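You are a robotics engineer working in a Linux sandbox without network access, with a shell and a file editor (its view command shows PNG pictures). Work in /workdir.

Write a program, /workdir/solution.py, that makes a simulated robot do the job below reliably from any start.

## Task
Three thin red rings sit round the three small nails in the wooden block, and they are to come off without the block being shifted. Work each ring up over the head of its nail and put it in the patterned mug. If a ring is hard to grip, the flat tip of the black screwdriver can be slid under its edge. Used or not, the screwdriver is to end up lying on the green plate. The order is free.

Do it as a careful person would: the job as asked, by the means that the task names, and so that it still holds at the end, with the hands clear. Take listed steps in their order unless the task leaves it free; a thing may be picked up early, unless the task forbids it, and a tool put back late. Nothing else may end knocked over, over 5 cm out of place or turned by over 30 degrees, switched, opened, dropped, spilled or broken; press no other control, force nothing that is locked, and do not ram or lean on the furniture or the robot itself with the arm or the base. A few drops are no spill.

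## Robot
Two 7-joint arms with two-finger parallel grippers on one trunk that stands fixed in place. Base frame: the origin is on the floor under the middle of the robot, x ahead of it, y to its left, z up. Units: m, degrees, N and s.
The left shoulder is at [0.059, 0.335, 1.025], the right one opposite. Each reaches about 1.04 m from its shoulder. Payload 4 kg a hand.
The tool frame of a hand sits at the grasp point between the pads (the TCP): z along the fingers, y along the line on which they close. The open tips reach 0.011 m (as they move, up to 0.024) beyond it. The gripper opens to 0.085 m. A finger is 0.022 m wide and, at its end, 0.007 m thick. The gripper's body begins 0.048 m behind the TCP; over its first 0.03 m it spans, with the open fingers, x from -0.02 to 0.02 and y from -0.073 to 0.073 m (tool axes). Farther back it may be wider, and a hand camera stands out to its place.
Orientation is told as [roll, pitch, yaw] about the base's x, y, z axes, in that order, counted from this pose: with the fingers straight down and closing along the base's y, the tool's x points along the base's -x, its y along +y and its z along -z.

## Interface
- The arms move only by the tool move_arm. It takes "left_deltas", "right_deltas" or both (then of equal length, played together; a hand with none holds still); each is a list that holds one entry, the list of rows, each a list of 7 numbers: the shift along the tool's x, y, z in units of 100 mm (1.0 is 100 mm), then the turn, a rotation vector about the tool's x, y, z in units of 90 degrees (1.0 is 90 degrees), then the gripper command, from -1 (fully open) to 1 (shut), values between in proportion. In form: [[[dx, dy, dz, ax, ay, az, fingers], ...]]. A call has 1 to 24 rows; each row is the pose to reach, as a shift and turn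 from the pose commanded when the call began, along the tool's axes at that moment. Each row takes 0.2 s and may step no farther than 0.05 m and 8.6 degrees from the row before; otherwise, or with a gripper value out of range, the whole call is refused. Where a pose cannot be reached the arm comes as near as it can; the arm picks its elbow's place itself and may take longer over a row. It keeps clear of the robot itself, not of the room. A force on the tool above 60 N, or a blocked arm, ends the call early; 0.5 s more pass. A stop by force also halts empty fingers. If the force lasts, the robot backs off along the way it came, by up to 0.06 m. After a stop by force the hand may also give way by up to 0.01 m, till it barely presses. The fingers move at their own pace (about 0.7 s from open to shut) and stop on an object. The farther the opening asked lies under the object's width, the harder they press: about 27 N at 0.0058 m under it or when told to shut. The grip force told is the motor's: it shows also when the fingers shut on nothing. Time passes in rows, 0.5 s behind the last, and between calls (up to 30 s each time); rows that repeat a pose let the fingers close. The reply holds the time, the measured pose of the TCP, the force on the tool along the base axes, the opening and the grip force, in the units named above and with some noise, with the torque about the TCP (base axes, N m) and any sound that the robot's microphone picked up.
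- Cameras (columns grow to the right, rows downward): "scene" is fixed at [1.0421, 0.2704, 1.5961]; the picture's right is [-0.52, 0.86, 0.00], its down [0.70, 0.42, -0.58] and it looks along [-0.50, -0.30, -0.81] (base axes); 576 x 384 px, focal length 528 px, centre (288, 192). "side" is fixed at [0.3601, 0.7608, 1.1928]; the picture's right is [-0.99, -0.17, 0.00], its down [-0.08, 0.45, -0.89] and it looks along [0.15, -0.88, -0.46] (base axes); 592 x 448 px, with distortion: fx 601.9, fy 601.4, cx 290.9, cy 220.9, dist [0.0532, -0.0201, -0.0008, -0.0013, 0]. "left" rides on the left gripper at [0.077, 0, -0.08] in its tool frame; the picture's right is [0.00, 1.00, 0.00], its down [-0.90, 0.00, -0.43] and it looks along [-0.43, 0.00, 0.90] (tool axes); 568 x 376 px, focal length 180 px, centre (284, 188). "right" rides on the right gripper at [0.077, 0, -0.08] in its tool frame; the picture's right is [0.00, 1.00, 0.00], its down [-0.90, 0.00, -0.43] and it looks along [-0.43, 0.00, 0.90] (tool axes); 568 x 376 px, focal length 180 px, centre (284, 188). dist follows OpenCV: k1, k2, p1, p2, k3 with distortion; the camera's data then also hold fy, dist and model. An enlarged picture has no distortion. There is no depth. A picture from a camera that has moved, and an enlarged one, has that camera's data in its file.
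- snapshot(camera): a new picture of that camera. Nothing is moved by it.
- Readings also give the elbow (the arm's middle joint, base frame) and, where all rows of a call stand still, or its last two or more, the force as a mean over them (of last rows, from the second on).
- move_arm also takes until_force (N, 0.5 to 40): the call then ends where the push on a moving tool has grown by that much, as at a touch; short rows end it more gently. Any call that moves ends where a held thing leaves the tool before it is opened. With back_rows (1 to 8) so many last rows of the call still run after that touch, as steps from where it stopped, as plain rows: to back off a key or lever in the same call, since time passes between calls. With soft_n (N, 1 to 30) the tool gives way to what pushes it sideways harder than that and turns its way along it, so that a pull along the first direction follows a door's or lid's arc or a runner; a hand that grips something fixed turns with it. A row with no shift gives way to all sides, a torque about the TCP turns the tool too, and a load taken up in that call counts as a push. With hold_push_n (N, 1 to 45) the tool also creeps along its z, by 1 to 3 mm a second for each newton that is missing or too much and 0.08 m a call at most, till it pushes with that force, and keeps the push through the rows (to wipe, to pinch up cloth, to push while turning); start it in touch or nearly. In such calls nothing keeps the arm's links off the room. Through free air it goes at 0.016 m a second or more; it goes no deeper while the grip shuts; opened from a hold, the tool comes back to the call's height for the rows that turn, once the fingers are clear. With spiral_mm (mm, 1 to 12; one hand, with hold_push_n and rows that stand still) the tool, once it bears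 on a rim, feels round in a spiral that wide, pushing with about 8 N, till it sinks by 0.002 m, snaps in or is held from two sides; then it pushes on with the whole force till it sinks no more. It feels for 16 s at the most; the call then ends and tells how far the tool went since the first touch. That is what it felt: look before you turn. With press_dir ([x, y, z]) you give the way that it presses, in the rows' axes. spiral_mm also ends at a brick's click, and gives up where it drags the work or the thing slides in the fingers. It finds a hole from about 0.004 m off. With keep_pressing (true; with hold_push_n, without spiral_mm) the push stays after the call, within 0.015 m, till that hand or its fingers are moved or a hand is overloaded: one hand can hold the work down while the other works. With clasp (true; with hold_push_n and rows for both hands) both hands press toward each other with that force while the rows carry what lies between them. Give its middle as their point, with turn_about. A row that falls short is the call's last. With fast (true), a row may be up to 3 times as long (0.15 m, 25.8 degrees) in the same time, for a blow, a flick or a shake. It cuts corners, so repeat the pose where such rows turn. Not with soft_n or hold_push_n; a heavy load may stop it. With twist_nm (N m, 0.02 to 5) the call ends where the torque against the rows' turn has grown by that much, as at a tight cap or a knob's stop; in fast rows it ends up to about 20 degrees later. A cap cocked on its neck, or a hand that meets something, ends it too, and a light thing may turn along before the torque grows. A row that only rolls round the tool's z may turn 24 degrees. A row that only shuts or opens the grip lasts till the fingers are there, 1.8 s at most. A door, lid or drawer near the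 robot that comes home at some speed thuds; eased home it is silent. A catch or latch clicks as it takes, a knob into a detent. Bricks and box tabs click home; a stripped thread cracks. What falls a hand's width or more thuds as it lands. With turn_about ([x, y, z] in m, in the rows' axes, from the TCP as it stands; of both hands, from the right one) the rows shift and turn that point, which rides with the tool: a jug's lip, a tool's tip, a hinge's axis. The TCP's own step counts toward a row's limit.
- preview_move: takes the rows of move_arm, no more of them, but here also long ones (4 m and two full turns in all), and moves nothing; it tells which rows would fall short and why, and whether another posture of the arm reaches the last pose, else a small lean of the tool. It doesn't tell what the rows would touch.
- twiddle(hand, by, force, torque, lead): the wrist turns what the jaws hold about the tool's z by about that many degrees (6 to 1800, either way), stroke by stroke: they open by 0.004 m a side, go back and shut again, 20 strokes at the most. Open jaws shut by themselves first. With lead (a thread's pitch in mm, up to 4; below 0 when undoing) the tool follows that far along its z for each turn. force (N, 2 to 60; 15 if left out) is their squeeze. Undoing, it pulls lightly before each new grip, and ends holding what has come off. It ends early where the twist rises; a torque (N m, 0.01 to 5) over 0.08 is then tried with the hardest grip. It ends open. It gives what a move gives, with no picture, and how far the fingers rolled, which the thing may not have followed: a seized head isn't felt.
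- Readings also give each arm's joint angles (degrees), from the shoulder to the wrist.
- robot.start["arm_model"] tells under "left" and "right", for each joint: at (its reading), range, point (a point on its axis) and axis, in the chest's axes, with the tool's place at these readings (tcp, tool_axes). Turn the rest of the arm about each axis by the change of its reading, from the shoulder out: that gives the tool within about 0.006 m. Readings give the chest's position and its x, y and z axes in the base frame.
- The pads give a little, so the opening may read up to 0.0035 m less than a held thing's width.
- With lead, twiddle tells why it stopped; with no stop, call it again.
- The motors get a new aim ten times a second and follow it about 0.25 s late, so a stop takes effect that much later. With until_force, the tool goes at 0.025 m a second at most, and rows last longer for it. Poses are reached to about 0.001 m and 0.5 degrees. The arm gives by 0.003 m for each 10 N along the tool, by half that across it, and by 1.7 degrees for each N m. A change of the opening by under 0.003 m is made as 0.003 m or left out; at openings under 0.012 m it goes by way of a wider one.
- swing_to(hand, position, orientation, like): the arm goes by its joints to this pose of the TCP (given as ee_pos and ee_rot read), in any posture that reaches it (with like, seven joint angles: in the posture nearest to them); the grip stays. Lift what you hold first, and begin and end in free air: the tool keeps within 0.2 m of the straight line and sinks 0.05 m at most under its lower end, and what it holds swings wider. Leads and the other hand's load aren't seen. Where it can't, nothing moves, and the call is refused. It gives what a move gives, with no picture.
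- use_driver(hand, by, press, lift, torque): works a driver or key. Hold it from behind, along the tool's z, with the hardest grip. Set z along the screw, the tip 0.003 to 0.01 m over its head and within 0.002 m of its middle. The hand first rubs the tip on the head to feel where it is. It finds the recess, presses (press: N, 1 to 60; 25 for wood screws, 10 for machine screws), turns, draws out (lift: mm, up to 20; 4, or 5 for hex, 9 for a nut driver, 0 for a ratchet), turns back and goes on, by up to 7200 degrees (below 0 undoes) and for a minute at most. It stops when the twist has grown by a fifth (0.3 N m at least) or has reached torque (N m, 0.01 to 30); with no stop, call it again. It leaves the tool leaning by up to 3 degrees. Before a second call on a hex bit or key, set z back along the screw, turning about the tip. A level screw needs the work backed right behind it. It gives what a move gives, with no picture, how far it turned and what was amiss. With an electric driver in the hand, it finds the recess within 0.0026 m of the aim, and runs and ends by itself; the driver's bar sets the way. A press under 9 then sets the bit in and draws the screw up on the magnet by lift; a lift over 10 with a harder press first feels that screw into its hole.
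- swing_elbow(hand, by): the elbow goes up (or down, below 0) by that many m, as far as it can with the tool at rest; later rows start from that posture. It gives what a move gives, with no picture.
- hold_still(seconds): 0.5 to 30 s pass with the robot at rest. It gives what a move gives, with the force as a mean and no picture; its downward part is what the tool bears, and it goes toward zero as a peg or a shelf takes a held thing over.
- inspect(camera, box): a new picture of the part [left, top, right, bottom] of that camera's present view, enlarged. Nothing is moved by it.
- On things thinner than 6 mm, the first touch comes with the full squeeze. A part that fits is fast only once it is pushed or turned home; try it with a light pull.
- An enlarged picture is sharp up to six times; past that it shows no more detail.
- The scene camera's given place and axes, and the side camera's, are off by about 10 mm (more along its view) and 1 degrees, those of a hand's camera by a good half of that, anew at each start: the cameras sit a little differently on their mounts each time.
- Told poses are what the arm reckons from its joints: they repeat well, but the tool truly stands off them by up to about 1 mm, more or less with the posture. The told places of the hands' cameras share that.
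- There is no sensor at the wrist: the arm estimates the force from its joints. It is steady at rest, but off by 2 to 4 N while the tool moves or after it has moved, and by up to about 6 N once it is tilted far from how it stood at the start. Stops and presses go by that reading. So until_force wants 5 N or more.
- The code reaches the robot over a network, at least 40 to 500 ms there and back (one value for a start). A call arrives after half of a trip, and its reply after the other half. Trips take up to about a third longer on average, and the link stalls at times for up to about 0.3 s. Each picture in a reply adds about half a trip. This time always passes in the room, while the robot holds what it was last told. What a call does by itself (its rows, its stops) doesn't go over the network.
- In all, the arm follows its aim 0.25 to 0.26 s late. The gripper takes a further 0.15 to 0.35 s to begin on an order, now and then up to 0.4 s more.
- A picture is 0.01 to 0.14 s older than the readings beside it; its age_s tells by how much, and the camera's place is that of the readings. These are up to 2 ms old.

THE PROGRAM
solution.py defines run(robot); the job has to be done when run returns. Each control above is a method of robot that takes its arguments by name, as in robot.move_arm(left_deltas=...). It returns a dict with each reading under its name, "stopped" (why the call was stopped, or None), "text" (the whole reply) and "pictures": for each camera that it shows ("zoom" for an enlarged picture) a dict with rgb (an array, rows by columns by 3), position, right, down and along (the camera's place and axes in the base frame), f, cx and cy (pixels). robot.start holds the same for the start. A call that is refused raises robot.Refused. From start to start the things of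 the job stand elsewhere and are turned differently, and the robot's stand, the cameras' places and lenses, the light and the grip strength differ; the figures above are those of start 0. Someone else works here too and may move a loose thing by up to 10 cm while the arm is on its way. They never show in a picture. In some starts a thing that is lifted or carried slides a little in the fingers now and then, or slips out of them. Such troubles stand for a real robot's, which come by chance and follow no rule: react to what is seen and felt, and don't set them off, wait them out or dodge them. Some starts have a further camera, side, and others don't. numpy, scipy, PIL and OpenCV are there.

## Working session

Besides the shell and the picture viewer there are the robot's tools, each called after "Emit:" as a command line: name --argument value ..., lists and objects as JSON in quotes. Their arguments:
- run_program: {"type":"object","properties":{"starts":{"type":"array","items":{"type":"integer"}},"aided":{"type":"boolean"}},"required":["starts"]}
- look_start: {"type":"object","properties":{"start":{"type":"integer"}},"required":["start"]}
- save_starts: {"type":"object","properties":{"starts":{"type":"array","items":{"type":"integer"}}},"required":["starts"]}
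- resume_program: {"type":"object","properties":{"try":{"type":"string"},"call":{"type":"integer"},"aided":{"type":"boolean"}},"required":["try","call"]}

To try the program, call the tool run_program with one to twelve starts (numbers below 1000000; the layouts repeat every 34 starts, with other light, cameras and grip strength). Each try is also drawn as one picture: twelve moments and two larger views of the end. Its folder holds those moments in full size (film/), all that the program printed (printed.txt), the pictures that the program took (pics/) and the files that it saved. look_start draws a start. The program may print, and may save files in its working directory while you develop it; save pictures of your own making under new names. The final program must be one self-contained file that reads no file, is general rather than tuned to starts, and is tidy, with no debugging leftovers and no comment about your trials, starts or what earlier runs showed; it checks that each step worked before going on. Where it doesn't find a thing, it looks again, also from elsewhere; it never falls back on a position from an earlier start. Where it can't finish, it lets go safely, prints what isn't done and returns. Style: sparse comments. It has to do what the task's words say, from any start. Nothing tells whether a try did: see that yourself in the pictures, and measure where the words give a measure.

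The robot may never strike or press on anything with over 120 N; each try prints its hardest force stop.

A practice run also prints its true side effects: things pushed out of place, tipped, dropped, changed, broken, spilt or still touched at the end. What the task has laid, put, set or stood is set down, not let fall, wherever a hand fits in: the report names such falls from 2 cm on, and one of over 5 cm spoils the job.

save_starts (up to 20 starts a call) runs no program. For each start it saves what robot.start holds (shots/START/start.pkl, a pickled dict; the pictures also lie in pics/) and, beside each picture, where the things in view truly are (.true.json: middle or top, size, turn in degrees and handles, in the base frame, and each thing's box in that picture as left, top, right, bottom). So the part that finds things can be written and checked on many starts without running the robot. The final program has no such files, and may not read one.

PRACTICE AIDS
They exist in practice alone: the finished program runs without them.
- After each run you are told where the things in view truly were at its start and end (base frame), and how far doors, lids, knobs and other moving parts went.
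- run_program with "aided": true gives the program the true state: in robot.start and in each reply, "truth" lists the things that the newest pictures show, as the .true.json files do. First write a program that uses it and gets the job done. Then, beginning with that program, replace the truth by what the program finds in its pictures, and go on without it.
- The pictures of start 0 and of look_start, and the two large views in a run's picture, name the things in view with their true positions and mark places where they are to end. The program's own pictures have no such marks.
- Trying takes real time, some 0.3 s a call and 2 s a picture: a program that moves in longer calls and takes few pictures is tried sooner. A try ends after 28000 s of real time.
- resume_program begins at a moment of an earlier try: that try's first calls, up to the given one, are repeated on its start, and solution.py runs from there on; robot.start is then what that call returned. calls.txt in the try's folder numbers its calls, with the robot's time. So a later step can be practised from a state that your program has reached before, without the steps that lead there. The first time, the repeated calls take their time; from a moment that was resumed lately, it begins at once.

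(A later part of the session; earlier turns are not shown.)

Emit:
run_program --starts '[1,3,4,12,17,33]' --aided true

```text
start 1: the program crashed; ended at 512 s after 413 calls; force stops 0; side effects: none; picture: runs/011_start1/film.png
truly, at the start (base frame, m): hose washer middle [0.516, 0.064, 0.749], turned -135.0 degrees; mug middle [0.736, 0.08, 0.698], turned 12.0 degrees; hose washer middle [0.573, 0.007, 0.749], turned -135.0 degrees; hose washer middle [0.629, -0.049, 0.749], turned -90.0 degrees; flat screwdriver middle [0.419, -0.028, 0.673], turned -27.0 degrees; plate middle [0.806, -0.229, 0.669], turned 143.0 degrees; first nail middle [0.516, 0.064, 0.761], slid to 0.0 (shut 0.0, open 0.022); third nail middle [0.629, -0.049, 0.761], slid to 0.0 (shut 0.0, open 0.022); second nail middle [0.573, 0.007, 0.761], slid to 0.0 (shut 0.0, open 0.022); blocking with nails middle [0.573, 0.007, 0.702], turned -135.0 degrees; kettle lid middle [0.834, 0.345, 0.873], turned to -0.0 degrees (shut 0.0, open 82.0); kettle switch middle [0.724, 0.339, 0.696], turned to 0.0 degrees (shut 0.0, open 14.0)
truly, at the end (base frame, m): hose washer middle [0.723, 0.081, 0.673], turned -129.0 degrees; mug middle [0.737, 0.082, 0.698], turned 8.0 degrees; hose washer middle [0.721, 0.082, 0.669], turned -122.0 degrees; hose washer middle [0.724, 0.082, 0.666], turned -148.0 degrees; flat screwdriver middle [0.818, -0.232, 0.687], turned -1.0 degrees; plate middle [0.807, -0.227, 0.669], turned 141.0 degrees; third nail middle [0.63, -0.049, 0.761], slid to 0.0 (shut 0.0, open 0.022); second nail middle [0.573, 0.007, 0.761], slid to 0.0 (shut 0.0, open 0.022); first nail middle [0.516, 0.064, 0.761], slid to -0.0 (shut 0.0, open 0.022);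 blocking with nails middle [0.573, 0.007, 0.702], turned -135.0 degrees; plywood board middle [0.799, 0.092, 0.649], turned -135.0 degrees; kettle lid middle [0.834, 0.345, 0.873], turned to -0.0 degrees (shut 0.0, open 82.0); kettle middle [0.821, 0.32, 0.772], turned -115.0 degrees; kettle cord middle [1.009, -0.036, 0.787]; kettle switch middle [0.724, 0.339, 0.696], turned to 0.0 degrees (shut 0.0, open 14.0); kettle base middle [0.835, 0.349, 0.669], turned -115.0 degrees
truly, parts that move: first nail slides from 0 (shut) to 22 (open) mm: 0 at the start, 0 to 0 on the way, -0 at the end; third nail slides from 0 (shut) to 22 (open) mm: 0 at the start, 0 to 0 on the way, 0 at the end; second nail slides from 0 (shut) to 22 (open) mm: 0 at the start, 0 to 0 on the way, 0 at the end; kettle lid turns from 0 (shut) to 82 (open) degrees: -0 at the start, -0 to -0 on the way, -0 at the end; kettle switch turns from 0 (shut) to 14 (open) degrees: 0 at the start, 0 to 0 on the way, 0 at the end; microwave time dial turns from 0 (shut) to 330 (open) degrees: -0 at the start, -0 to -0 on the way, -0 at the end
[102] Setback: the screwdriver was not found.
[147] Setback: the screwdriver was not found.
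[192] Setback: the screwdriver was not found.
[237] Setback: the screwdriver was not found.
[282] Setback: the screwdriver was not found.
[327] Setback: the screwdriver was not found.
Traceback (most recent call last):
  File "solution.py", line 1111, in run
    _run(_P)
    ~~~~^^^^
  File "solution.py", line 1041, in run
    job.park(job.arm)
    ~~~~~~~~^^^^^^^^^
  File "solution.py", line 1099, in g
    out = f(self, *a, **k)
  File "solution.py", line 758, in park
    arm.move(arm.transit([Pose(p, facing((yaw, 0, 0)))]))
    ~~~~~~~~^^^^^^^^^^^^^^^^^^^^^^^^^^^^^^^^^^^^^^^^^^^^^
  File "solution.py", line 539, in move
    raise Setback(f"the {self.name} arm fell short")
<run_path>.Setback: the left arm fell short

start 3: the program crashed; ended at 378 s after 322 calls; force stops 0; side effects: green plate was pushed out of place; nail block was pushed out of place; crew mug was pushed out of place; flat screwdriver is still touched; picture: runs/011_start3/film.png
truly, at the start (base frame, m): hose washer middle [0.481, 0.099, 0.749], turned -135.0 degrees; mug middle [0.741, 0.104, 0.698], turned 116.0 degrees; hose washer middle [0.537, 0.043, 0.749], turned -135.0 degrees; hose washer middle [0.594, -0.014, 0.749], turned -90.0 degrees; flat screwdriver middle [0.491, -0.058, 0.673], turned -46.0 degrees; plate middle [0.751, -0.188, 0.669], turned -134.0 degrees; first nail middle [0.481, 0.099, 0.761], slid to 0.0 (shut 0.0, open 0.022); second nail middle [0.537, 0.043, 0.761], slid to 0.0 (shut 0.0, open 0.022); third nail middle [0.594, -0.014, 0.761], slid to 0.0 (shut 0.0, open 0.022); blocking with nails middle [0.537, 0.043, 0.702], turned -135.0 degrees; kettle lid middle [0.799, 0.381, 0.873], turned to -0.0 degrees (shut 0.0, open 82.0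); kettle switch middle [0.689, 0.375, 0.696], turned to 0.0 degrees (shut 0.0, open 14.0); kettle middle [0.786, 0.356, 0.772], turned -115.0 degrees
truly, at the end (base frame, m): hose washer middle [0.423, 0.167, 0.749], turned -131.0 degrees; mug middle [0.713, 0.184, 0.698], turned 131.0 degrees; hose washer middle [0.483, 0.115, 0.749], turned -131.0 degrees; hose washer middle [0.538, 0.062, 0.749], turned -81.0 degrees; flat screwdriver middle [0.656, 0.136, 1.01], turned -150.0 degrees; plate middle [0.792, 0.046, 0.669], turned -118.0 degrees; kettle lid middle [0.798, 0.381, 0.873], turned to -0.0 degrees (shut 0.0, open 82.0); third nail middle [0.543, 0.063, 0.761], slid to -0.0 (shut 0.0, open 0.022); first nail middle [0.423, 0.168, 0.761], slid to 0.0 (shut 0.0, open 0.022); second nail middle [0.483, 0.115, 0.761], slid to 0.0 (shut 0.0, open 0.022); kettle middle [0.786, 0.356, 0.772], turned -115.0 degrees; plywood board middle [0.764, 0.127, 0.649], turned -135.0 degrees; blocking with nails middle [0.483, 0.115, 0.702], turned -131.0 degrees; kettle switch middle [0.689, 0.375, 0.696], turned to 0.0 degrees (shut 0.0, open 14.0); kettle cord middle [0.974, 0.0, 0.787]; kettle base middle [0.799, 0.384, 0.669], turned -115.0 degrees
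truly, parts that move: first nail slides from 0 (shut) to 22 (open) mm: 0 at the start, 0 to 0 on the way, 0 at the end; second nail slides from 0 (shut) to 22 (open) mm: 0 at the start, 0 to 0 on the way, 0 at the end; third nail slides from 0 (shut) to 22 (open) mm: 0 at the start, 0 to 0 on the way, -0 at the end; kettle lid turns from 0 (shut) to 82 (open) degrees: -0 at the start, -0 to -0 on the way, -0 at the end; kettle switch turns from 0 (shut) to 14 (open) degrees: 0 at the start, 0 to 0 on the way, 0 at the end
[127] Setback: the thing's place did not settle.
[190] Setback: the thing's place did not settle.
[194] Setback: the right arm has no clear way.
[194] Setback: the right arm has no clear way.
[194] Setback: the right arm has no clear way.
[194] Setback: the right arm has no clear way.
[237] Setback: the thing's place did not settle.
[244] Setback: the fingers did not get into the mug.
[267] Setback: the fingers did not get into the mug.
[290] Setback: the fingers did not get into the mug.
[298] Setback: the fingers did not get into the mug.
[320] Setback: the fingers did not get into the mug.
Traceback (most recent call last):
  File "solution.py", line 1111, in run
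    _run(_P)
    ~~~~^^^^
  File "solution.py", line 1041, in run
    job.park(job.arm)
    ~~~~~~~~^^^^^^^^^
  File "solution.py", line 1099, in g
    out = f(self, *a, **k)
  File "solution.py", line 758, in park
    arm.move(arm.transit([Pose(p, facing((yaw, 0, 0)))]))
    ~~~~~~~~^^^^^^^^^^^^^^^^^^^^^^^^^^^^^^^^^^^^^^^^^^^^^
  File "solution.py", line 539, in move
    raise Setback(f"the {self.name} arm fell short")
<run_path>.Setback: the right arm fell short

start 4: the program crashed; ended at 917 s after 715 calls; force stops 0; side effects: flat screwdriver is still touched; picture: runs/011_start4/film.png
truly, at the start (base frame, m): hose washer middle [0.36, -0.27, 0.749], turned 180.0 degrees; mug middle [0.715, -0.492, 0.698], turned -20.0 degrees; hose washer middle [0.36, -0.35, 0.749], turned 180.0 degrees; hose washer middle [0.36, -0.43, 0.749], turned -135.0 degrees; flat screwdriver middle [0.241, -0.368, 0.673], turned -102.0 degrees; plate middle [0.367, -0.672, 0.669], turned -84.0 degrees; kettle plug middle [0.56, -0.801, 1.16], turned 180.0 degrees; third nail middle [0.36, -0.43, 0.761], slid to 0.0 (shut 0.0, open 0.022); first nail middle [0.36, -0.27, 0.761], slid to 0.0 (shut 0.0, open 0.022); kettle cord middle [0.638, -0.689, 0.787]; second nail middle [0.36, -0.35, 0.761], slid to 0.0 (shut 0.0, open 0.022); blocking with nails middle [0.36, -0.35, 0.702], turned 180.0 degrees; microwave time dial middle [0.473, 0.126, 0.597], turned to -0.0 degrees (shut 0.0, open 330.0); plywood board middle [0.58, -0.45, 0.649], turned 180.0 degrees
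truly, at the end (base frame, m): hose washer middle [0.36, -0.27, 0.749], turned 180.0 degrees; mug middle [0.715, -0.492, 0.698], turned -20.0 degrees; hose washer middle [0.36, -0.348, 0.749], turned -180.0 degrees; hose washer middle [0.36, -0.427, 0.749], turned -135.0 degrees; flat screwdriver middle [0.728, -0.525, 0.936], turned -51.0 degrees; plate middle [0.39, -0.687, 0.669], turned -89.0 degrees; kettle lid middle [0.784, -0.296, 0.873], turned to -0.0 degrees (shut 0.0, open 82.0); kettle cord middle [0.638, -0.689, 0.787]; kettle middle [0.757, -0.305, 0.772], turned -160.0 degrees; soda cup middle [0.58, 0.525, 0.815], turned 180.0 degrees; kettle plug middle [0.56, -0.801, 1.16], turned 180.0 degrees; takeout box middle [0.62, 0.31, 0.76], turned -90.0 degrees; plywood board middle [0.58, -0.45, 0.649], turned 180.0 degrees; kettle base middle [0.787, -0.294, 0.669], turned -160.0 degrees; kettle switch middle [0.702, -0.222, 0.696], turned to 0.0 degrees (shut 0.0, open 14.0); third nail middle [0.36, -0.43, 0.761], slid to -0.0 (shut 0.0, open 0.022)
truly, parts that move: third nail slides from 0 (shut) to 22 (open) mm: 0 at the start, 0 to 0 on the way, -0 at the end; first nail slides from 0 (shut) to 22 (open) mm: 0 at the start, 0 to 0 on the way, -0 at the end; second nail slides from 0 (shut) to 22 (open) mm: 0 at the start, 0 to 0 on the way, 0 at the end; microwave time dial turns from 0 (shut) to 330 (open) degrees: -0 at the start, -0 to -0 on the way, -0 at the end; kettle lid turns from 0 (shut) to 82 (open) degrees: -0 at the start, -0 to -0 on the way, -0 at the end; kettle switch turns from 0 (shut) to 14 (open) degrees: 0 at the start, 0 to 0 on the way, 0 at the end
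[53] Setback: the fingers met something on the way to the handle.
[71] Setback: the right arm has no clear way.
[110] Setback: the right arm has no clear way.
[150] Setback: the right arm has no clear way.
[195] Setback: the screwdriver was not found.
[292] Setback: the thing's place did not settle.
[425] Setback: the mug was not found.
[491] Setback: the mug was not found.
[554] Setback: the thing's place did not settle.
[623] Setback: the thing's place did not settle.
[680] Setback: the thing's place did not settle.
[714] Setback: the right arm fell short.
Traceback (most recent call last):
  File "solution.py", line 1111, in run
    _run(_P)
    ~~~~^^^^
  File "solution.py", line 1041, in run
    job.park(job.arm)
    ~~~~~~~~^^^^^^^^^
  File "solution.py", line 1099, in g
    out = f(self, *a, **k)
  File "solution.py", line 758, in park
    arm.move(arm.transit([Pose(p, facing((yaw, 0, 0)))]))
    ~~~~~~~~^^^^^^^^^^^^^^^^^^^^^^^^^^^^^^^^^^^^^^^^^^^^^
  File "solution.py", line 539, in move
    raise Setback(f"the {self.name} arm fell short")
<run_path>.Setback: the right arm fell short

start 12: the program ran to its end; ended at 1156 s after 887 calls; force stops 0; side effects: flat screwdriver is still touched; picture: runs/011_start12/film.png
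truly, at the start (base frame, m): hose washer middle [0.516, 0.134, 0.749], turned -135.0 degrees; mug middle [0.64, 0.202, 0.698], turned 99.0 degrees; hose washer middle [0.573, 0.078, 0.749], turned -135.0 degrees; hose washer middle [0.629, 0.021, 0.749], turned -90.0 degrees; flat screwdriver middle [0.501, 0.033, 0.673], turned 134.0 degrees; plate middle [0.799, -0.106, 0.669], turned -135.0 degrees; first nail middle [0.516, 0.134, 0.761], slid to 0.0 (shut 0.0, open 0.022); second nail middle [0.573, 0.078, 0.761], slid to 0.0 (shut 0.0, open 0.022); blocking with nails middle [0.573, 0.078, 0.702], turned -135.0 degrees; third nail middle [0.629, 0.021, 0.761], slid to 0.0 (shut 0.0, open 0.022); kettle lid middle [0.834, 0.416, 0.873], turned to -0.0 degrees (shut 0.0, open 82.0); kettle switch middle [0.724, 0.41, 0.696], turned to 0.0 degrees (shut 0.0, open 14.0); kettle middle [0.822, 0.391, 0.772], turned -115.0 degrees
truly, at the end (base frame, m): hose washer middle [0.516, 0.134, 0.749], turned -135.0 degrees; mug middle [0.64, 0.202, 0.698], turned 99.0 degrees; hose washer middle [0.573, 0.078, 0.749], turned -135.0 degrees; hose washer middle [0.629, 0.022, 0.749], turned -90.0 degrees; flat screwdriver middle [0.341, -0.313, 1.001], turned 157.0 degrees; plate middle [0.799, -0.106, 0.669], turned -135.0 degrees; first nail middle [0.516, 0.134, 0.761], slid to -0.0 (shut 0.0, open 0.022); second nail middle [0.573, 0.078, 0.761], slid to 0.0 (shut 0.0, open 0.022)
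truly, parts that move: first nail slides from 0 (shut) to 22 (open) mm: 0 at the start, 0 to 0 on the way, -0 at the end; second nail slides from 0 (shut) to 22 (open) mm: 0 at the start, 0 to 0 on the way, 0 at the end; third nail slides from 0 (shut) to 22 (open) mm: 0 at the start, 0 to 0 on the way, 0 at the end; kettle lid turns from 0 (shut) to 82 (open) degrees: -0 at the start, -0 to -0 on the way, -0 at the end; kettle switch turns from 0 (shut) to 14 (open) degrees: 0 at the start, 0 to 0 on the way, 0 at the end
[120] Setback: the plate was not found.
[186] Setback: the plate was not found.
[262] Setback: the thing's place did not settle.
[354] Setback: the thing's place did not settle.
[432] Setback: the plate was not found.
[519] Setback: the thing's place did not settle.
[571] Setback: the fingers did not get into the mug.
[634] Setback: the thing's place did not settle.
[697] Setback: the thing's place did not settle.
[760] Setback: the thing's place did not settle.
[823] Setback: the thing's place did not settle.
[886] Setback: the thing's place did not settle.

start 17: the program ran to its end; ended at 541 s after 380 calls; force stops 1, the hardest at 60 N; side effects: none; picture: runs/011_start17/film.png
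truly, at the start (base frame, m): hose washer middle [0.445, 0.134, 0.749], turned -135.0 degrees; mug middle [0.581, 0.25, 0.698], turned 9.0 degrees; hose washer middle [0.502, 0.078, 0.749], turned -135.0 degrees; hose washer middle [0.559, 0.021, 0.749], turned -90.0 degrees; flat screwdriver middle [0.593, -0.203, 0.673], turned 136.0 degrees; plate middle [0.734, -0.068, 0.669], turned -131.0 degrees; third nail middle [0.559, 0.021, 0.761], slid to 0.0 (shut 0.0, open 0.022); first nail middle [0.445, 0.134, 0.761], slid to 0.0 (shut 0.0, open 0.022); second nail middle [0.502, 0.078, 0.761], slid to 0.0 (shut 0.0, open 0.022); blocking with nails middle [0.502, 0.078, 0.702], turned -135.0 degrees; kettle lid middle [0.763, 0.416, 0.873], turned to -0.0 degrees (shut 0.0, open 82.0); kettle switch middle [0.653, 0.41, 0.696], turned to 0.0 degrees (shut 0.0, open 14.0); kettle middle [0.751, 0.391, 0.772], turned -115.0 degrees; plywood board middle [0.728, 0.163, 0.649], turned -135.0 degrees
truly, at the end (base frame, m): hose washer middle [0.565, 0.251, 0.666], turned -114.0 degrees; mug middle [0.58, 0.251, 0.698], turned 9.0 degrees; hose washer middle [0.562, 0.25, 0.669], turned -118.0 degrees; hose washer middle [0.564, 0.249, 0.673], turned -75.0 degrees; flat screwdriver middle [0.739, -0.054, 0.687], turned 75.0 degrees; plate middle [0.734, -0.067, 0.669], turned -131.0 degrees; first nail middle [0.445, 0.135, 0.761], slid to 0.0 (shut 0.0, open 0.022); second nail middle [0.502, 0.078, 0.761], slid to -0.0 (shut 0.0, open 0.022); kettle lid middle [0.763, 0.416, 0.873], turned to -0.0 degrees (shut 0.0, open 82.0); blocking with nails middle [0.502, 0.078, 0.702], turned -135.0 degrees
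truly, parts that move: third nail slides from 0 (shut) to 22 (open) mm: 0 at the start, 0 to 0 on the way, -0 at the end; first nail slides from 0 (shut) to 22 (open) mm: 0 at the start, 0 to 0 on the way, 0 at the end; second nail slides from 0 (shut) to 22 (open) mm: 0 at the start, 0 to 0 on the way, -0 at the end; kettle lid turns from 0 (shut) to 82 (open) degrees: -0 at the start, -0 to -0 on the way, -0 at the end; kettle switch turns from 0 (shut) to 14 (open) degrees: 0 at the start, 0 to 0 on the way, 0 at the end; microwave time dial turns from 0 (shut) to 330 (open) degrees: -0 at the start, -0 to -0 on the way, -0 at the end; microwave start button slides from 0 (shut) to 2 (open) mm: -0 at the start, -0 to -0 on the way, -0 at the end; microwave stop button slides from 0 (shut) to 2 (open) mm: -0 at the start, -0 to -0 on the way, -0 at the end
[90] Setback: the screwdriver was not found.
[135] Setback: the screwdriver was not found.
[169] Setback: the handle is not between the fingers.
[171] Setback: the right arm stopped: stopped in row 9 (right hand): the force on the tool passed its limit at 60 N (the readings are from after the stop) (
[262] Setback: the screwdriver was not found.
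[307] Setback: the screwdriver was not found.

start 33: the program ran to its end; ended at 497 s after 352 calls; force stops 2, the hardest at 60 N; side effects: none; picture: runs/011_start33/film.png
truly, at the start (base frame, m): hose washer middle [0.445, 0.134, 0.749], turned -135.0 degrees; mug middle [0.677, 0.127, 0.698], turned 14.0 degrees; hose washer middle [0.502, 0.078, 0.749], turned -135.0 degrees; hose washer middle [0.559, 0.021, 0.749], turned -90.0 degrees; flat screwdriver middle [0.46, -0.003, 0.673], turned 131.0 degrees; plate middle [0.716, -0.17, 0.669], turned -12.0 degrees; first nail middle [0.445, 0.134, 0.761], slid to 0.0 (shut 0.0, open 0.022); second nail middle [0.502, 0.078, 0.761], slid to 0.0 (shut 0.0, open 0.022); third nail middle [0.559, 0.021, 0.761], slid to 0.0 (shut 0.0, open 0.022); kettle lid middle [0.763, 0.416, 0.873], turned to -0.0 degrees (shut 0.0, open 82.0); blocking with nails middle [0.502, 0.078, 0.702], turned -135.0 degrees; kettle switch middle [0.653, 0.41, 0.696], turned to 0.0 degrees (shut 0.0, open 14.0); kettle middle [0.751, 0.391, 0.772], turned -115.0 degrees; plywood board middle [0.728, 0.163, 0.649], turned -135.0 degrees; kettle base middle [0.764, 0.419, 0.669], turned -115.0 degrees
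truly, at the end (base frame, m): hose washer middle [0.664, 0.127, 0.673], turned -128.0 degrees; mug middle [0.678, 0.127, 0.698], turned 17.0 degrees; hose washer middle [0.667, 0.113, 0.669], turned -90.0 degrees; hose washer middle [0.664, 0.126, 0.666], turned -125.0 degrees; flat screwdriver middle [0.724, -0.163, 0.688], turned 45.0 degrees; plate middle [0.717, -0.17, 0.669], turned -12.0 degrees; first nail middle [0.445, 0.134, 0.761], slid to -0.0 (shut 0.0, open 0.022); second nail middle [0.503, 0.079, 0.761], slid to -0.0 (shut 0.0, open 0.022); kettle lid middle [0.763, 0.416, 0.873], turned to -0.0 degrees (shut 0.0, open 82.0); blocking with nails middle [0.503, 0.079, 0.702], turned -133.0 degrees; kettle switch middle [0.653, 0.41, 0.696], turned to 0.0 degrees (shut 0.0, open 14.0)
truly, parts that move: first nail slides from 0 (shut) to 22 (open) mm: 0 at the start, 0 to 0 on the way, -0 at the end; second nail slides from 0 (shut) to 22 (open) mm: 0 at the start, 0 to 0 on the way, -0 at the end; third nail slides from 0 (shut) to 22 (open) mm: 0 at the start, 0 to 0 on the way, 0 at the end; kettle lid turns from 0 (shut) to 82 (open) degrees: -0 at the start, -0 to -0 on the way, -0 at the end; kettle switch turns from 0 (shut) to 14 (open) degrees: 0 at the start, 0 to 0 on the way, 0 at the end; microwave time dial turns from 0 (shut) to 330 (open) degrees: -0 at the start, -0 to -0 on the way, -0 at the end
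[82] Setback: the screwdriver does not lie well on the plate.
[127] Setback: the screwdriver was not found.
[172] Setback: the screwdriver was not found.
[212] Setback: the right arm stopped: stopped in row 21 (right hand): the force on the tool passed its limit at 60 N (the readings are from after the stop) 
[238] Setback: the screwdriver was not found.
[264] Setback: the screwdriver was not found.
[316] Setback: the ring caught on the nail's head.
```

```bash
cd /workdir; sed -n 12,75p runs/011_start3/log.txt | sed 's/ rows=[0-9]*//; s/g=None //; s/ F=\[[^]]*\]//' | cut -c1-150
```

```text
  mount 9 [-3.1 -1.8 -0.7] [-0.14 -0.1  -0.09] rings [[0.5931, -0.0121, 0.7486], [0.5381, 0.0427, 0.7486], [0.4829, 0.0977, 0.7486]] miss 0.11
  mount 9 [-3.2 -1.7 -0.7] [-0.13 -0.1  -0.09] rings [[0.5931, -0.0121, 0.7487], [0.5381, 0.0427, 0.7487], [0.4829, 0.0977, 0.7487]] miss 0.12
locate ['screwdriver']
  vantage: [ 0.4192 -0.0602  0.9479] stance [-120.    0.    0.] (0.4s)
  [18] t=22.6 r p=[0.4189, -0.0606, 0.9479] r=[0.2, 0.0, -119.9] w=0.0852 f=0.0 j7=13.8
  [19] find_driver s=0.02 -> [ 0.4507 -0.0143  0.6737] yaw=315.2 gr=-0.5 sup=0.76 ERR [1.3 0.5] (0.7s)
  [20] find_plate s=0.02 -> [ 0.7416 -0.1801  0.6799] yaw=0.0 gr=-3.5 sup=1.00 ERR [-9.4  7.9] (0.0s)
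pick_driver []
  [21] t=26.4 r p=[0.4191, -0.0604, 0.9477] r=[0.1, -0.1, -119.9] w=0.0459 f=0.1 j7=13.8
  driver_plan: [ 0.4491 -0.0159  0.6876] stance [-45.   6.   6.] (0.3s)
  [23] t=30.9 r p=[0.4327, -0.0312, 0.8249] r=[9.1, 0.0, -44.7] w=0.0465 f=0.1 j7=68.3
  [24] find_block s=0.02 -> [0.5332 0.0413 0.7469] yaw=135.1 gr=-3.5 sup=0.78 ERR [-3.8 -1.7] (0.1s)
  [25] find_driver s=0.02 -> [ 0.4511 -0.0155  0.6737] yaw=312.6 gr=-1.1 sup=0.76 ERR [ 1.8 -0.7] (0.6s)
  driver_plan: [ 0.4495 -0.017   0.6876] stance [-47.   7.   6.] (0.2s)
  [27] t=34.1 r p=[0.4344, -0.032, 0.8248] r=[9.2, -0.1, -47.2] w=0.0459 f=0.1 j7=66.0
  [28] t=39.5 r g=8 p=[0.446, -0.0194, 0.7146] r=[8.9, 0.2, -47.4] w=0.0459 f=0.1 j7=58.7
  [29] t=41.1 r g=8 p=[0.4488, -0.0182, 0.696] r=[8.9, 0.2, -47.4] w=0.0465 f=0.1 j7=57.8
  [30] t=43.0 r g=6 p=[0.4492, -0.0169, 0.6863] r=[9.1, -0.2, -47.5] w=0.0459 f=0.1 j7=56.6
  [31] t=44.8 r p=[0.4489, -0.0171, 0.6863] r=[9.1, -0.3, -47.5] w=0.0339 f=29.4 j7=56.5
  [32] t=46.8 r p=[0.4439, -0.0213, 0.7258] r=[9.1, -0.2, -47.5] w=0.0339 f=28.6 j7=58.5
lay_driver []
  plate_plan: [ 0.7074 -0.146   0.7138] stance [-45.   0.  -0.] (0.8s)
  [34] t=51.8 r p=[0.7075, -0.1462, 0.7319] r=[0.0, -0.3, -45.2] w=0.0339 f=29.0 j7=103.9
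  [35] find_plate s=0.02 -> None (0.0s)
  [36] find_plate s=0.13 -> None (0.0s)
locate ['plate']
  [37] t=54.6 r p=[0.707, -0.1458, 0.8246] r=[0.0, -0.3, -45.2] w=0.0339 f=28.4 j7=105.6
  vantage: [ 0.7071 -0.209   0.9479] stance [-140.    0.    0.] (0.2s)
  [39] t=60.0 r p=[0.7069, -0.2089, 0.9474] r=[-0.1, 0.0, -140.0] w=0.0339 f=28.4 j7=22.7
  [40] find_plate s=0.02 -> [ 0.7515 -0.1865  0.6799] yaw=-0.0 gr=-3.2 sup=0.85 ERR [0.5 1.5] (0.0s)
  plate_plan: [ 0.739  -0.1398  0.7138] stance [-75.   0.  -0.] (0.6s)
  [42] t=66.0 r p=[0.7396, -0.1404, 0.7315] r=[0.2, -0.4, -74.9] w=0.0339 f=28.9 j7=80.2
  [43] find_plate s=0.02 -> None (0.0s)
  [44] find_plate s=0.13 -> None (0.0s)
locate ['plate']
  [45] t=69.0 r p=[0.7392, -0.1395, 0.8247] r=[-0.1, -0.5, -75.0] w=0.0339 f=28.5 j7=81.4
  [46] preview 'right hand would fall short: row 5 (row 5: joint 4 at its end (1 is at the shoulder); short by 0.013 m and 0.0 degrees; another postur
  [47] preview 'right hand would fall short: row 5 (row 5: joint 4 at its end (1 is at the shoulder); short by 0.013 m and 0.0 degrees; another postur
  [48] preview 'right hand would fall short: row 5 (row 5: joint 4 at its end (1 is at the shoulder); short by 0.013 m and 0.0 degrees; another postur
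  [49] preview 'right hand would fall short: row 5 (row 5: joint 4 at its end (1 is at the shoulder); short by 0.013 m and 0.0 degrees; another postur
  [50] preview 'right hand would fall short: row 5, 6 (row 5: joint 4 at its end (1 is at the shoulder); short by 0.013 m and 0.0 degrees; another pos
  [51] preview 'right hand would fall short: row 5 (row 5: joint 4 at its end (1 is at the shoulder); short by 0.013 m and 0.0 degrees; another postur
  [52] preview 'right hand would fall short: row 5 (row 5: joint 4 at its end (1 is at the shoulder); short by 0.013 m and 0.0 degrees; another postur
  [53] preview 'right hand would fall short: row 5 (row 5: joint 4 at its end (1 is at the shoulder); short by 0.013 m and 0.0 degrees; another postur
  [54] preview 'right hand would fall short: row 5 (row 5: joint 4 at its end (1 is at the shoulder); short by 0.013 m and 0.0 degrees; another postur
  [55] preview 'right hand would fall short: row 5 (row 5: joint 4 at its end (1 is at the shoulder); short by 0.013 m and 0.0 degrees; another postur
  [56] preview 'right hand would fall short: row 5 (row 5: joint 4 at its end (1 is at the shoulder); short by 0.013 m and 0.0 degrees; another postur
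  vantage: [ 0.679  -0.1576  0.9479] stance [140.   8.   0.] (0.4s)
  [58] t=75.3 r p=[0.7374, -0.1409, 0.9359] r=[0.4, -0.2, -75.0] w=0.0339 f=28.8 j7=88.9
  vantage: [ 0.6663 -0.1216  0.9479] stance [-80.   0.   0.] (0.2s)
  [60] t=77.6 r p=[0.6658, -0.1219, 0.9476] r=[0.1, -0.3, -79.9] w=0.0339 f=28.8 j7=74.0
  [61] find_plate s=0.02 -> [ 0.7477 -0.1843  0.6799] yaw=-0.0 gr=-3.2 sup=0.63 ERR [-3.3  3.7] (0.0s)
  plate_plan: [ 0.7352 -0.1376  0.7138] stance [-75.   0.  -0.] (0.6s)
  [63] t=82.5 r p=[0.735, -0.1371, 0.731] r=[-0.2, -0.3, -75.1] w=0.0333 f=29.0 j7=82.8
  [64] find_plate s=0.02 -> None (0.0s)
  [65] find_plate s=0.13 -> None (0.0s)
locate ['plate']
  [66] t=85.2 r p=[0.7349, -0.1362, 0.8262] r=[-0.2, -0.2, -75.2] w=0.0333 f=29.0 j7=83.8
  vantage: [ 0.7132 -0.2132  0.9479] stance [-140.    0.    0.] (0.3s)
  [68] t=90.6 r p=[0.7134, -0.2137, 0.9474] r=[0.1, 0.4, -139.9] w=0.0321 f=28.8 j7=23.2
  [69] find_plate s=0.02 -> [ 0.7515 -0.1867  0.6799] yaw=-0.0 gr=-3.1 sup=0.85 ERR [0.5 1.3] (0.0s)
  plate_plan: [ 0.739  -0.1401  0.7138] stance [-75.   0.  -0.] (0.7s)
  [71] t=96.8 r p=[0.7382, -0.1396, 0.7306] r=[-0.3, -0.4, -74.9] w=0.0321 f=28.5 j7=79.7
  [72] find_plate s=0.02 -> None (0.0s)
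```

```bash
cd /workdir && for s in 1 3 4 12 17 33; do grep mount runs/011_start$s/log.txt | sed -n '2p;4p' | cut -c1-170; done; cat > lg.sh <<'EOF'
#!/bin/bash
# lg.sh run from to : compact log between call numbers
awk -v a=$2 -v b=$3 '{ if (match($0,/^  \[[0-9]+\]/)) n=substr($0,4,RLENGTH-4)+0; if (n>=a && n<=b) print }' /workdir/runs/$1/log.txt | sed 's/ rows=[0-9]*//; s/g=None //; s/ F=\[[^]]*\]//; s/ yaw=-\?0.0//; s/ ([0-9.]*s)$//; s/stopped in row//; s/([a-z]* hand)//' | awk '!(/preview/ && p){print} {p=/preview/}' | cut -c1-${4:-140}
EOF
chmod +x lg.sh; ./lg.sh 011_start3 170 246 | grep -v "vantage\|locate"
```

```text
  mount 9 [-3.6 -2.5 -2.2] [-0.16 -0.   -0.12] rings [[0.5172, 0.0623, 0.7492], [0.573, 0.0066, 0.7492], [0.6289, -0.0489, 0.7492]] miss 0.28
  mount 9 [4.  1.5 1. ] [ 0.01 -0.06 -0.13] rings [[0.6315, -0.0482, 0.7511], [0.5739, 0.0078, 0.7511], [0.5163, 0.0638, 0.7511]] miss 0.22
  mount 9 [-3.2 -1.7 -0.7] [-0.13 -0.1  -0.09] rings [[0.5931, -0.0121, 0.7487], [0.5381, 0.0427, 0.7487], [0.4829, 0.0977, 0.7487]] miss 0.12
  mount 9 [1.7 4.3 1.7] [0.13 0.17 0.01] rings [[0.3601, -0.4345, 0.7408], [0.3598, -0.3496, 0.7408], [0.3598, -0.2643, 0.7408]] miss 0.15
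  mount 9 [-2.  -1.4 -2.6] [-0.01  0.18  0.05] rings [[0.6267, 0.0234, 0.7465], [0.5723, 0.0776, 0.7465], [0.518, 0.132, 0.7465]] miss 0.3
  mount 9 [ 4.9 -3.   0.2] [-0.16  0.13 -0.06] rings [[0.4443, 0.1365, 0.7489], [0.5027, 0.0782, 0.7489], [0.5611, 0.02, 0.7489]] miss 0.11
  mount 9 [ 2. -1. -1.] [0.31 0.11 0.11] rings [[0.4456, 0.1322, 0.7499], [0.5021, 0.0767, 0.7499], [0.5585, 0.0213, 0.7499]] miss 0.45
  mount 9 [0.1 4.2 1.5] [ 0.41 -0.15  0.04] rings [[0.5579, 0.0202, 0.749], [0.5018, 0.0768, 0.749], [0.4456, 0.1336, 0.749]] miss 0.29
  mount 9 [ 0.1 -3.1 -2.4] [-0.3   0.13  0.14] rings [[0.4469, 0.1326, 0.7505], [0.502, 0.0764, 0.7505], [0.5571, 0.0202, 0.7505]] miss 0.26
  [170] t=206.7 r p=[0.707, -0.1861, 0.948] r=[0.0, -0.2, -179.9] w=0.0315 f=28.9 j7=8.1
  [171] find_plate s=0.02 -> None
  [172] find_plate s=0.13 -> [ 0.6683 -0.1846  0.6799] gr=-2.9 sup=0.78 ERR [3.3 0.4]
  plate_plan: [ 0.6925 -0.1427  0.7138] stance [-120.   -0.   -0.]
  [174] t=213.8 r p=[0.6929, -0.1424, 0.732] r=[0.0, -0.5, -120.2] w=0.0315 f=29.0 j7=73.0
  [175] find_plate s=0.02 -> None
  [176] find_plate s=0.13 -> None
  [177] t=216.6 r p=[0.6927, -0.1428, 0.8252] r=[0.0, -0.2, -119.9] w=0.0315 f=28.6 j7=71.8
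  [179] t=220.0 r p=[0.6449, -0.2232, 0.9477] r=[0.0, -0.2, -119.9] w=0.0315 f=28.5 j7=84.9
  [180] find_plate s=0.02 -> [ 0.6554 -0.1776  0.6799] gr=-3.0 sup=0.85 ERR [0.4 0.4]
  plate_plan: [ 0.6795 -0.1357  0.7138] stance [-120.   -0.   -0.]
  [182] t=225.7 r p=[0.6808, -0.1361, 0.7316] r=[0.1, -0.4, -120.1] w=0.0315 f=28.8 j7=74.3
  [183] find_plate s=0.02 -> [ 0.7018 -0.1478  0.6799] gr=-6.4 sup=0.50 ERR [0.8 4.2]
  plate_plan: [ 0.7143 -0.1011  0.7138] stance [-105.   -0.   -0.]
  [185] t=229.3 r p=[0.7146, -0.1014, 0.7324] r=[0.2, -0.1, -105.3] w=0.0315 f=28.8 j7=77.9
  [186] find_plate s=0.02 -> [ 0.7327 -0.1032  0.6799] gr=-6.9 sup=0.57 ERR [0.7 5.8]
  plate_plan: [ 0.7085 -0.0613  0.7138] stance [-60.   0.  -0.]
  [188] t=233.3 r p=[0.7085, -0.0606, 0.7324] r=[-0.1, -0.3, -59.7] w=0.0315 f=29.2 j7=117.4
  [189] find_plate s=0.02 -> None
  [190] find_plate s=0.13 -> [ 0.7652 -0.0447  0.6799] gr=-6.3 sup=0.58 ERR [-3.8  3.3]
Setback: the thing's place did not settle.
recover []
lay_driver []
  plate_plan: [ 0.7183 -0.0333  0.7137] stance [-15.   2.   5.]
  [192] t=237.4 r p=[0.7183, -0.0332, 0.7311] r=[5.4, -0.1, -15.0] w=0.0315 f=28.9 j7=162.1
  [193] find_plate s=0.02 -> None
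  [194] find_plate s=0.13 -> [0.7899 0.0476 0.6799] gr=-3.7 sup=0.47 ERR [-2.1  1.6]
Setback: the right arm has no clear way.
recover []
lay_driver []
Setback: the right arm has no clear way.
recover []
lay_driver []
Setback: the right arm has no clear way.
recover []
lay_driver []
Setback: the right arm has no clear way.
recover []
drop_ring []
  [195] t=241.4 r p=[0.7159, -0.0415, 0.8259] r=[5.3, -0.1, -15.2] w=0.0315 f=29.2 j7=160.8
  mug_plan: [0.7444 0.0817 0.7769] stance [-140.   12.   10.]
  [197] t=246.3 r p=[0.7076, 0.0492, 0.825] r=[0.7, 16.0, -139.5] w=0.0321 f=28.0 j7=39.1
  [198] find_mug s=0.02 -> [0.7251 0.0592 0.7389] gr=-0.0 sup=0.52 ERR [   1.6 -112.8]
  mug_plan: [0.7241 0.0583 0.7769] stance [-140.    9.    8.]
  [200] t=248.2 r p=[0.6912, 0.032, 0.8236] r=[0.0, 12.3, -139.8] w=0.0321 f=28.9 j7=39.6
  [201] find_mug s=0.02 -> [0.7043 0.0393 0.7389] gr=-0.4 sup=0.58 ERR [ -19.2 -132.6]
  mug_plan: [0.7037 0.0387 0.7769] stance [-140.    6.    5.]
  [203] t=250.3 r p=[0.6748, 0.016, 0.8263] r=[-0.6, 7.9, -140.4] w=0.0321 f=28.3 j7=38.5
  [204] find_mug s=0.02 -> None
  [205] find_mug s=0.13 -> [0.7223 0.1683 0.7389] gr=-1.0 sup=0.65 ERR [-1.2 -3.6]
  mug_plan: [0.7202 0.1671 0.7769] stance [-150.   21.   12.]
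  [207] t=253.5 r p=[0.6665, 0.1333, 0.8246] r=[0.7, 23.2, -149.5] w=0.0324 f=29.0 j7=25.5
  [208] find_mug s=0.02 -> None
  [209] find_mug s=0.13 -> None
  [211] t=257.8 r p=[0.6475, 0.0918, 0.9464] r=[-13.2, 13.2, -162.1] w=0.0315 f=28.7 j7=13.9
  [212] find_mug s=0.02 -> None
  [213] find_mug s=0.13 -> [0.7227 0.1736 0.7389] gr=-0.6 sup=0.88 ERR [-0.8  1.6]
  mug_plan: [0.7206 0.1723 0.7769] stance [-150.   21.   12.]
  [215] t=261.6 r p=[0.6682, 0.1404, 0.8265] r=[0.3, 24.0, -149.4] w=0.0321 f=28.7 j7=25.3
  [216] find_mug s=0.02 -> None
  [217] find_mug s=0.13 -> None
  [219] t=265.8 r p=[0.6476, 0.096, 0.9464] r=[-12.4, 13.2, -161.5] w=0.0321 f=28.4 j7=12.9
  [220] find_mug s=0.02 -> None
  [221] find_mug s=0.13 -> [0.7227 0.1736 0.7389] gr=-0.6 sup=0.79 ERR [0.2 1.7]
  mug_plan: [0.7205 0.1724 0.7769] stance [-150.   21.   12.]
  [223] t=269.6 r p=[0.6654, 0.1416, 0.8261] r=[-0.4, 23.6, -150.5] w=0.0321 f=28.6 j7=24.1
  [224] find_mug s=0.02 -> None
  [225] find_mug s=0.13 -> None
  [227] t=273.6 r p=[0.6492, 0.0959, 0.9472] r=[-12.5, 13.0, -161.2] w=0.0321 f=28.8 j7=12.8
  [228] find_mug s=0.02 -> None
  [229] find_mug s=0.13 -> [0.7228 0.1731 0.7389] gr=-0.8 sup=0.92 ERR [0.3 1.2]
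  mug_plan: [0.7207 0.1719 0.7769] stance [-150.   21.   12.]
  [231] t=277.3 r p=[0.6657, 0.1395, 0.8241] r=[-0.3, 23.8, -150.6] w=0.0321 f=29.1 j7=24.6
  [232] find_mug s=0.02 -> None
  [233] find_mug s=0.13 -> None
  [235] t=281.3 r p=[0.6478, 0.0976, 0.9489] r=[-12.5, 13.5, -160.8] w=0.0321 f=29.1 j7=13.5
  [236] find_mug s=0.02 -> None
  [237] find_mug s=0.13 -> [0.7227 0.1732 0.7389] gr=-0.7 sup=0.94 ERR [0.2 1.3]
Setback: the thing's place did not settle.
recover []
drop_ring []
  mug_plan: [0.7206 0.172  0.7769] stance [-150.   21.   12.]
  [239] t=285.1 r p=[0.6674, 0.1392, 0.8239] r=[0.1, 23.4, -150.2] w=0.0321 f=28.8 j7=24.2
  [240] find_mug s=0.02 -> None
  [241] find_mug s=0.13 -> [0.7222 0.1723 0.7389] gr=-0.0 sup=0.52 ERR [-0.3  0.3]
  mug_plan: [0.7201 0.171  0.7769] stance [-150.   21.   12.]
  [243] t=288.7 r p=[0.7203, 0.1704, 0.7762] r=[-0.1, 24.5, -150.3] w=0.0321 f=29.2 j7=12.4
  [244] t=290.7 r g=5 p=[0.7206, 0.1708, 0.7672] r=[-0.1, 24.4, -150.3] w=0.0321 f=28.9 j7=12.2 STOP  6 : touch
Setback: the fingers did not get into the mug.
recover []
drop_ring []
  [245] t=292.5 r p=[0.6977, 0.1581, 0.8246] r=[0.2, 24.1, -149.7] w=0.0321 f=29.5 j7=17.7
  mug_plan: [0.7201 0.171  0.7769] stance [-150.   21.   12.]
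```

```bash
cd /workdir && python fv.py 011_start3 35 36 43 40 011_start4 19 20 24 25 && ./lg.sh 011_start4 1 75
```

```text
  [4] t=6.0 l p=[0.3938, 0.3339, 1.0488] r=[0.0, 0.2, 49.0] w=0.0853 f=0.1 j7=133.6
calibrate []
  vantage: [ 0.3912 -0.3229  0.9537] stance [40.  0.  0.]
  [6] t=9.2 r p=[0.3905, -0.3222, 0.9541] r=[0.2, 0.1, 40.1] w=0.0853 f=0.0 j7=-139.0
  vantage: [ 0.3917 -0.3063  0.885 ] stance [40.  0. -8.]
  [9] t=11.2 r p=[0.3927, -0.3072, 0.8849] r=[-6.2, 5.0, 39.6] w=0.0853 f=0.1 j7=-155.6
  vantage: [ 0.331  -0.3095  0.885 ] stance [100.   8.   0.]
  [12] t=14.6 r p=[0.331, -0.3098, 0.8845] r=[-7.9, 1.5, 100.0] w=0.0853 f=0.0 j7=-87.3
  vantage: [ 0.3122 -0.3911  0.885 ] stance [-180.    0.   16.]
  [15] t=18.8 r p=[0.3118, -0.3908, 0.885] r=[-16.3, 0.2, -179.8] w=0.0853 f=0.1 j7=32.9
  mount 9 [1.9 4.3 1.7] [ 0.15  0.15 -0.  ] rings [[0.3601, -0.4346, 0.7406], [0.3598, -0.3496, 0.7406], [0.3598, -0.2642, 0.7406]] miss 0.1
  mount 9 [1.7 4.3 1.7] [0.13 0.17 0.01] rings [[0.3601, -0.4345, 0.7408], [0.3598, -0.3496, 0.7408], [0.3598, -0.2643, 0.7408]] miss 0.15
locate ['screwdriver']
  vantage: [ 0.2302 -0.3368  0.9401] stance [-140.    0.    0.]
  [18] t=22.8 r p=[0.2306, -0.3358, 0.9399] r=[0.3, -0.3, -140.0] w=0.0853 f=0.0 j7=60.1
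  [19] find_driver s=0.02 -> None
  [20] find_driver s=0.13 -> None
  [23] find_driver s=0.04 -> None
  [24] find_driver s=0.04 -> None
  [25] find_driver s=0.04 -> None
  [26] preview "right hand would fall short: row 13 (row 13: the arm would meet the robot's body; short by 0.0 m and 21.0 degrees; another p
  vantage: [ 0.1977 -0.394   0.9401] stance [-80.   0.   0.]
  [28] t=33.4 r p=[0.1978, -0.3943, 0.9405] r=[0.0, 0.3, -80.3] w=0.0853 f=0.0 j7=131.5
  [29] find_driver s=0.02 -> None
  [30] find_driver s=0.13 -> None
  [33] find_driver s=0.04 -> None
  [34] find_driver s=0.04 -> None
  [35] find_driver s=0.04 -> None
  vantage: [ 0.3822 -0.2776  0.9401] stance [-60.   0.  16.]
  [37] t=43.6 r p=[0.3824, -0.2763, 0.9391] r=[7.8, 13.8, -59.0] w=0.0853 f=0.1 j7=131.0
  [38] find_driver s=0.02 -> None
  [39] find_driver s=0.13 -> [ 0.2525 -0.3134  0.6659] yaw=258.6 gr=0.6 sup=0.62 ERR [-0.9 -4.1]
  [40] find_plate s=0.02 -> None
  [41] find_plate s=0.13 -> None
locate ['plate']
  vantage: [ 0.3729 -0.7082  0.9401] stance [-100.    0.    0.]
  [43] t=50.9 r p=[0.3734, -0.7081, 0.9399] r=[0.3, 0.0, -99.7] w=0.0853 f=0.1 j7=131.3
  [44] find_plate s=0.02 -> [ 0.368  -0.6734  0.6721] gr=3.3 sup=1.00 ERR [ 1.  -1.4]
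pick_driver []
  [45] t=54.0 r p=[0.3723, -0.7088, 0.9398] r=[0.3, 0.0, -100.2] w=0.0464 f=0.0 j7=131.0
  driver_plan: [ 0.2511 -0.3242  0.6788] stance [-103.    5.   40.]
  [47] t=57.7 r p=[0.2345, -0.4401, 0.8178] r=[-4.2, 40.1, -104.0] w=0.0464 f=0.0 j7=160.3
  [48] find_block s=0.02 -> [ 0.369  -0.3446  0.7391] yaw=90.3 gr=2.8 sup=0.70 ERR [9.  5.4]
  [49] find_driver s=0.02 -> [ 0.2571 -0.3056  0.6659] yaw=258.6 gr=0.3 sup=0.72 ERR [3.6 3.7]
  driver_plan: [ 0.2556 -0.3165  0.6788] stance [-103.    5.   40.]
  [51] t=60.8 r p=[0.2395, -0.4315, 0.8173] r=[-3.9, 39.7, -103.8] w=0.0464 f=0.1 j7=160.0
  [52] t=66.1 r g=8 p=[0.2502, -0.3593, 0.7307] r=[-3.8, 39.7, -103.8] w=0.046 f=0.1 j7=151.4
  [53] t=69.5 r g=8 p=[0.2542, -0.3238, 0.687] r=[-3.7, 40.3, -103.8] w=0.0464 f=0.1 j7=151.6 STOP  12 : touch
Setback: the fingers met something on the way to the handle.
recover []
  [54] t=72.0 r p=[0.2386, -0.4336, 0.8177] r=[-3.7, 40.2, -103.9] w=0.0464 f=0.1 j7=148.8
locate ['screwdriver']
  vantage: [ 0.2796 -0.3446  0.9401] stance [-60.   0.   0.]
  [56] t=76.0 r p=[0.2799, -0.3435, 0.9401] r=[0.0, 0.0, -59.8] w=0.0464 f=0.1 j7=130.9
  [57] find_driver s=0.02 -> [ 0.2567 -0.3088  0.6659] yaw=258.2 gr=0.2 sup=0.66 ERR [3.3 0.5]
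  [58] find_plate s=0.02 -> [ 0.3727 -0.6845  0.6721] gr=4.6 sup=0.53 ERR [  5.7 -12.5]
pick_driver []
  [59] t=78.6 r p=[0.2798, -0.3439, 0.94] r=[0.1, 0.1, -60.0] w=0.0464 f=0.0 j7=131.2
  driver_plan: [ 0.2552 -0.3196  0.6788] stance [-103.    6.   40.]
  [61] t=82.4 r p=[0.2383, -0.4354, 0.8167] r=[-4.2, 39.9, -104.3] w=0.0464 f=0.2 j7=148.4
  [62] find_block s=0.02 -> [ 0.3684 -0.3444  0.7391] yaw=90.4 gr=2.8 sup=0.75 ERR [8.4 5.6]
  [63] find_driver s=0.02 -> None
  [64] find_driver s=0.13 -> [ 0.1757 -0.2998  0.6659] yaw=91.5 gr=-0.1 sup=0.62 ERR [-77.8   9.5]
  [65] preview 'right hand would fall short: row 3, 4, 5, 6, 7, 8, 9, 10, 11, 12, 13, 14, 15, 16, 17 (row 3: joint 4 at its end (1 is at the
Setback: the right arm has no clear way.
recover []
locate ['screwdriver']
  vantage: [ 0.2102 -0.3287  0.9401] stance [-40.   0.   0.]
  [73] t=92.1 r p=[0.2102, -0.3286, 0.9398] r=[-0.3, -0.2, -39.8] w=0.0464 f=0.1 j7=167.5
  [74] find_driver s=0.02 -> None
  [75] find_driver s=0.13 -> None
```

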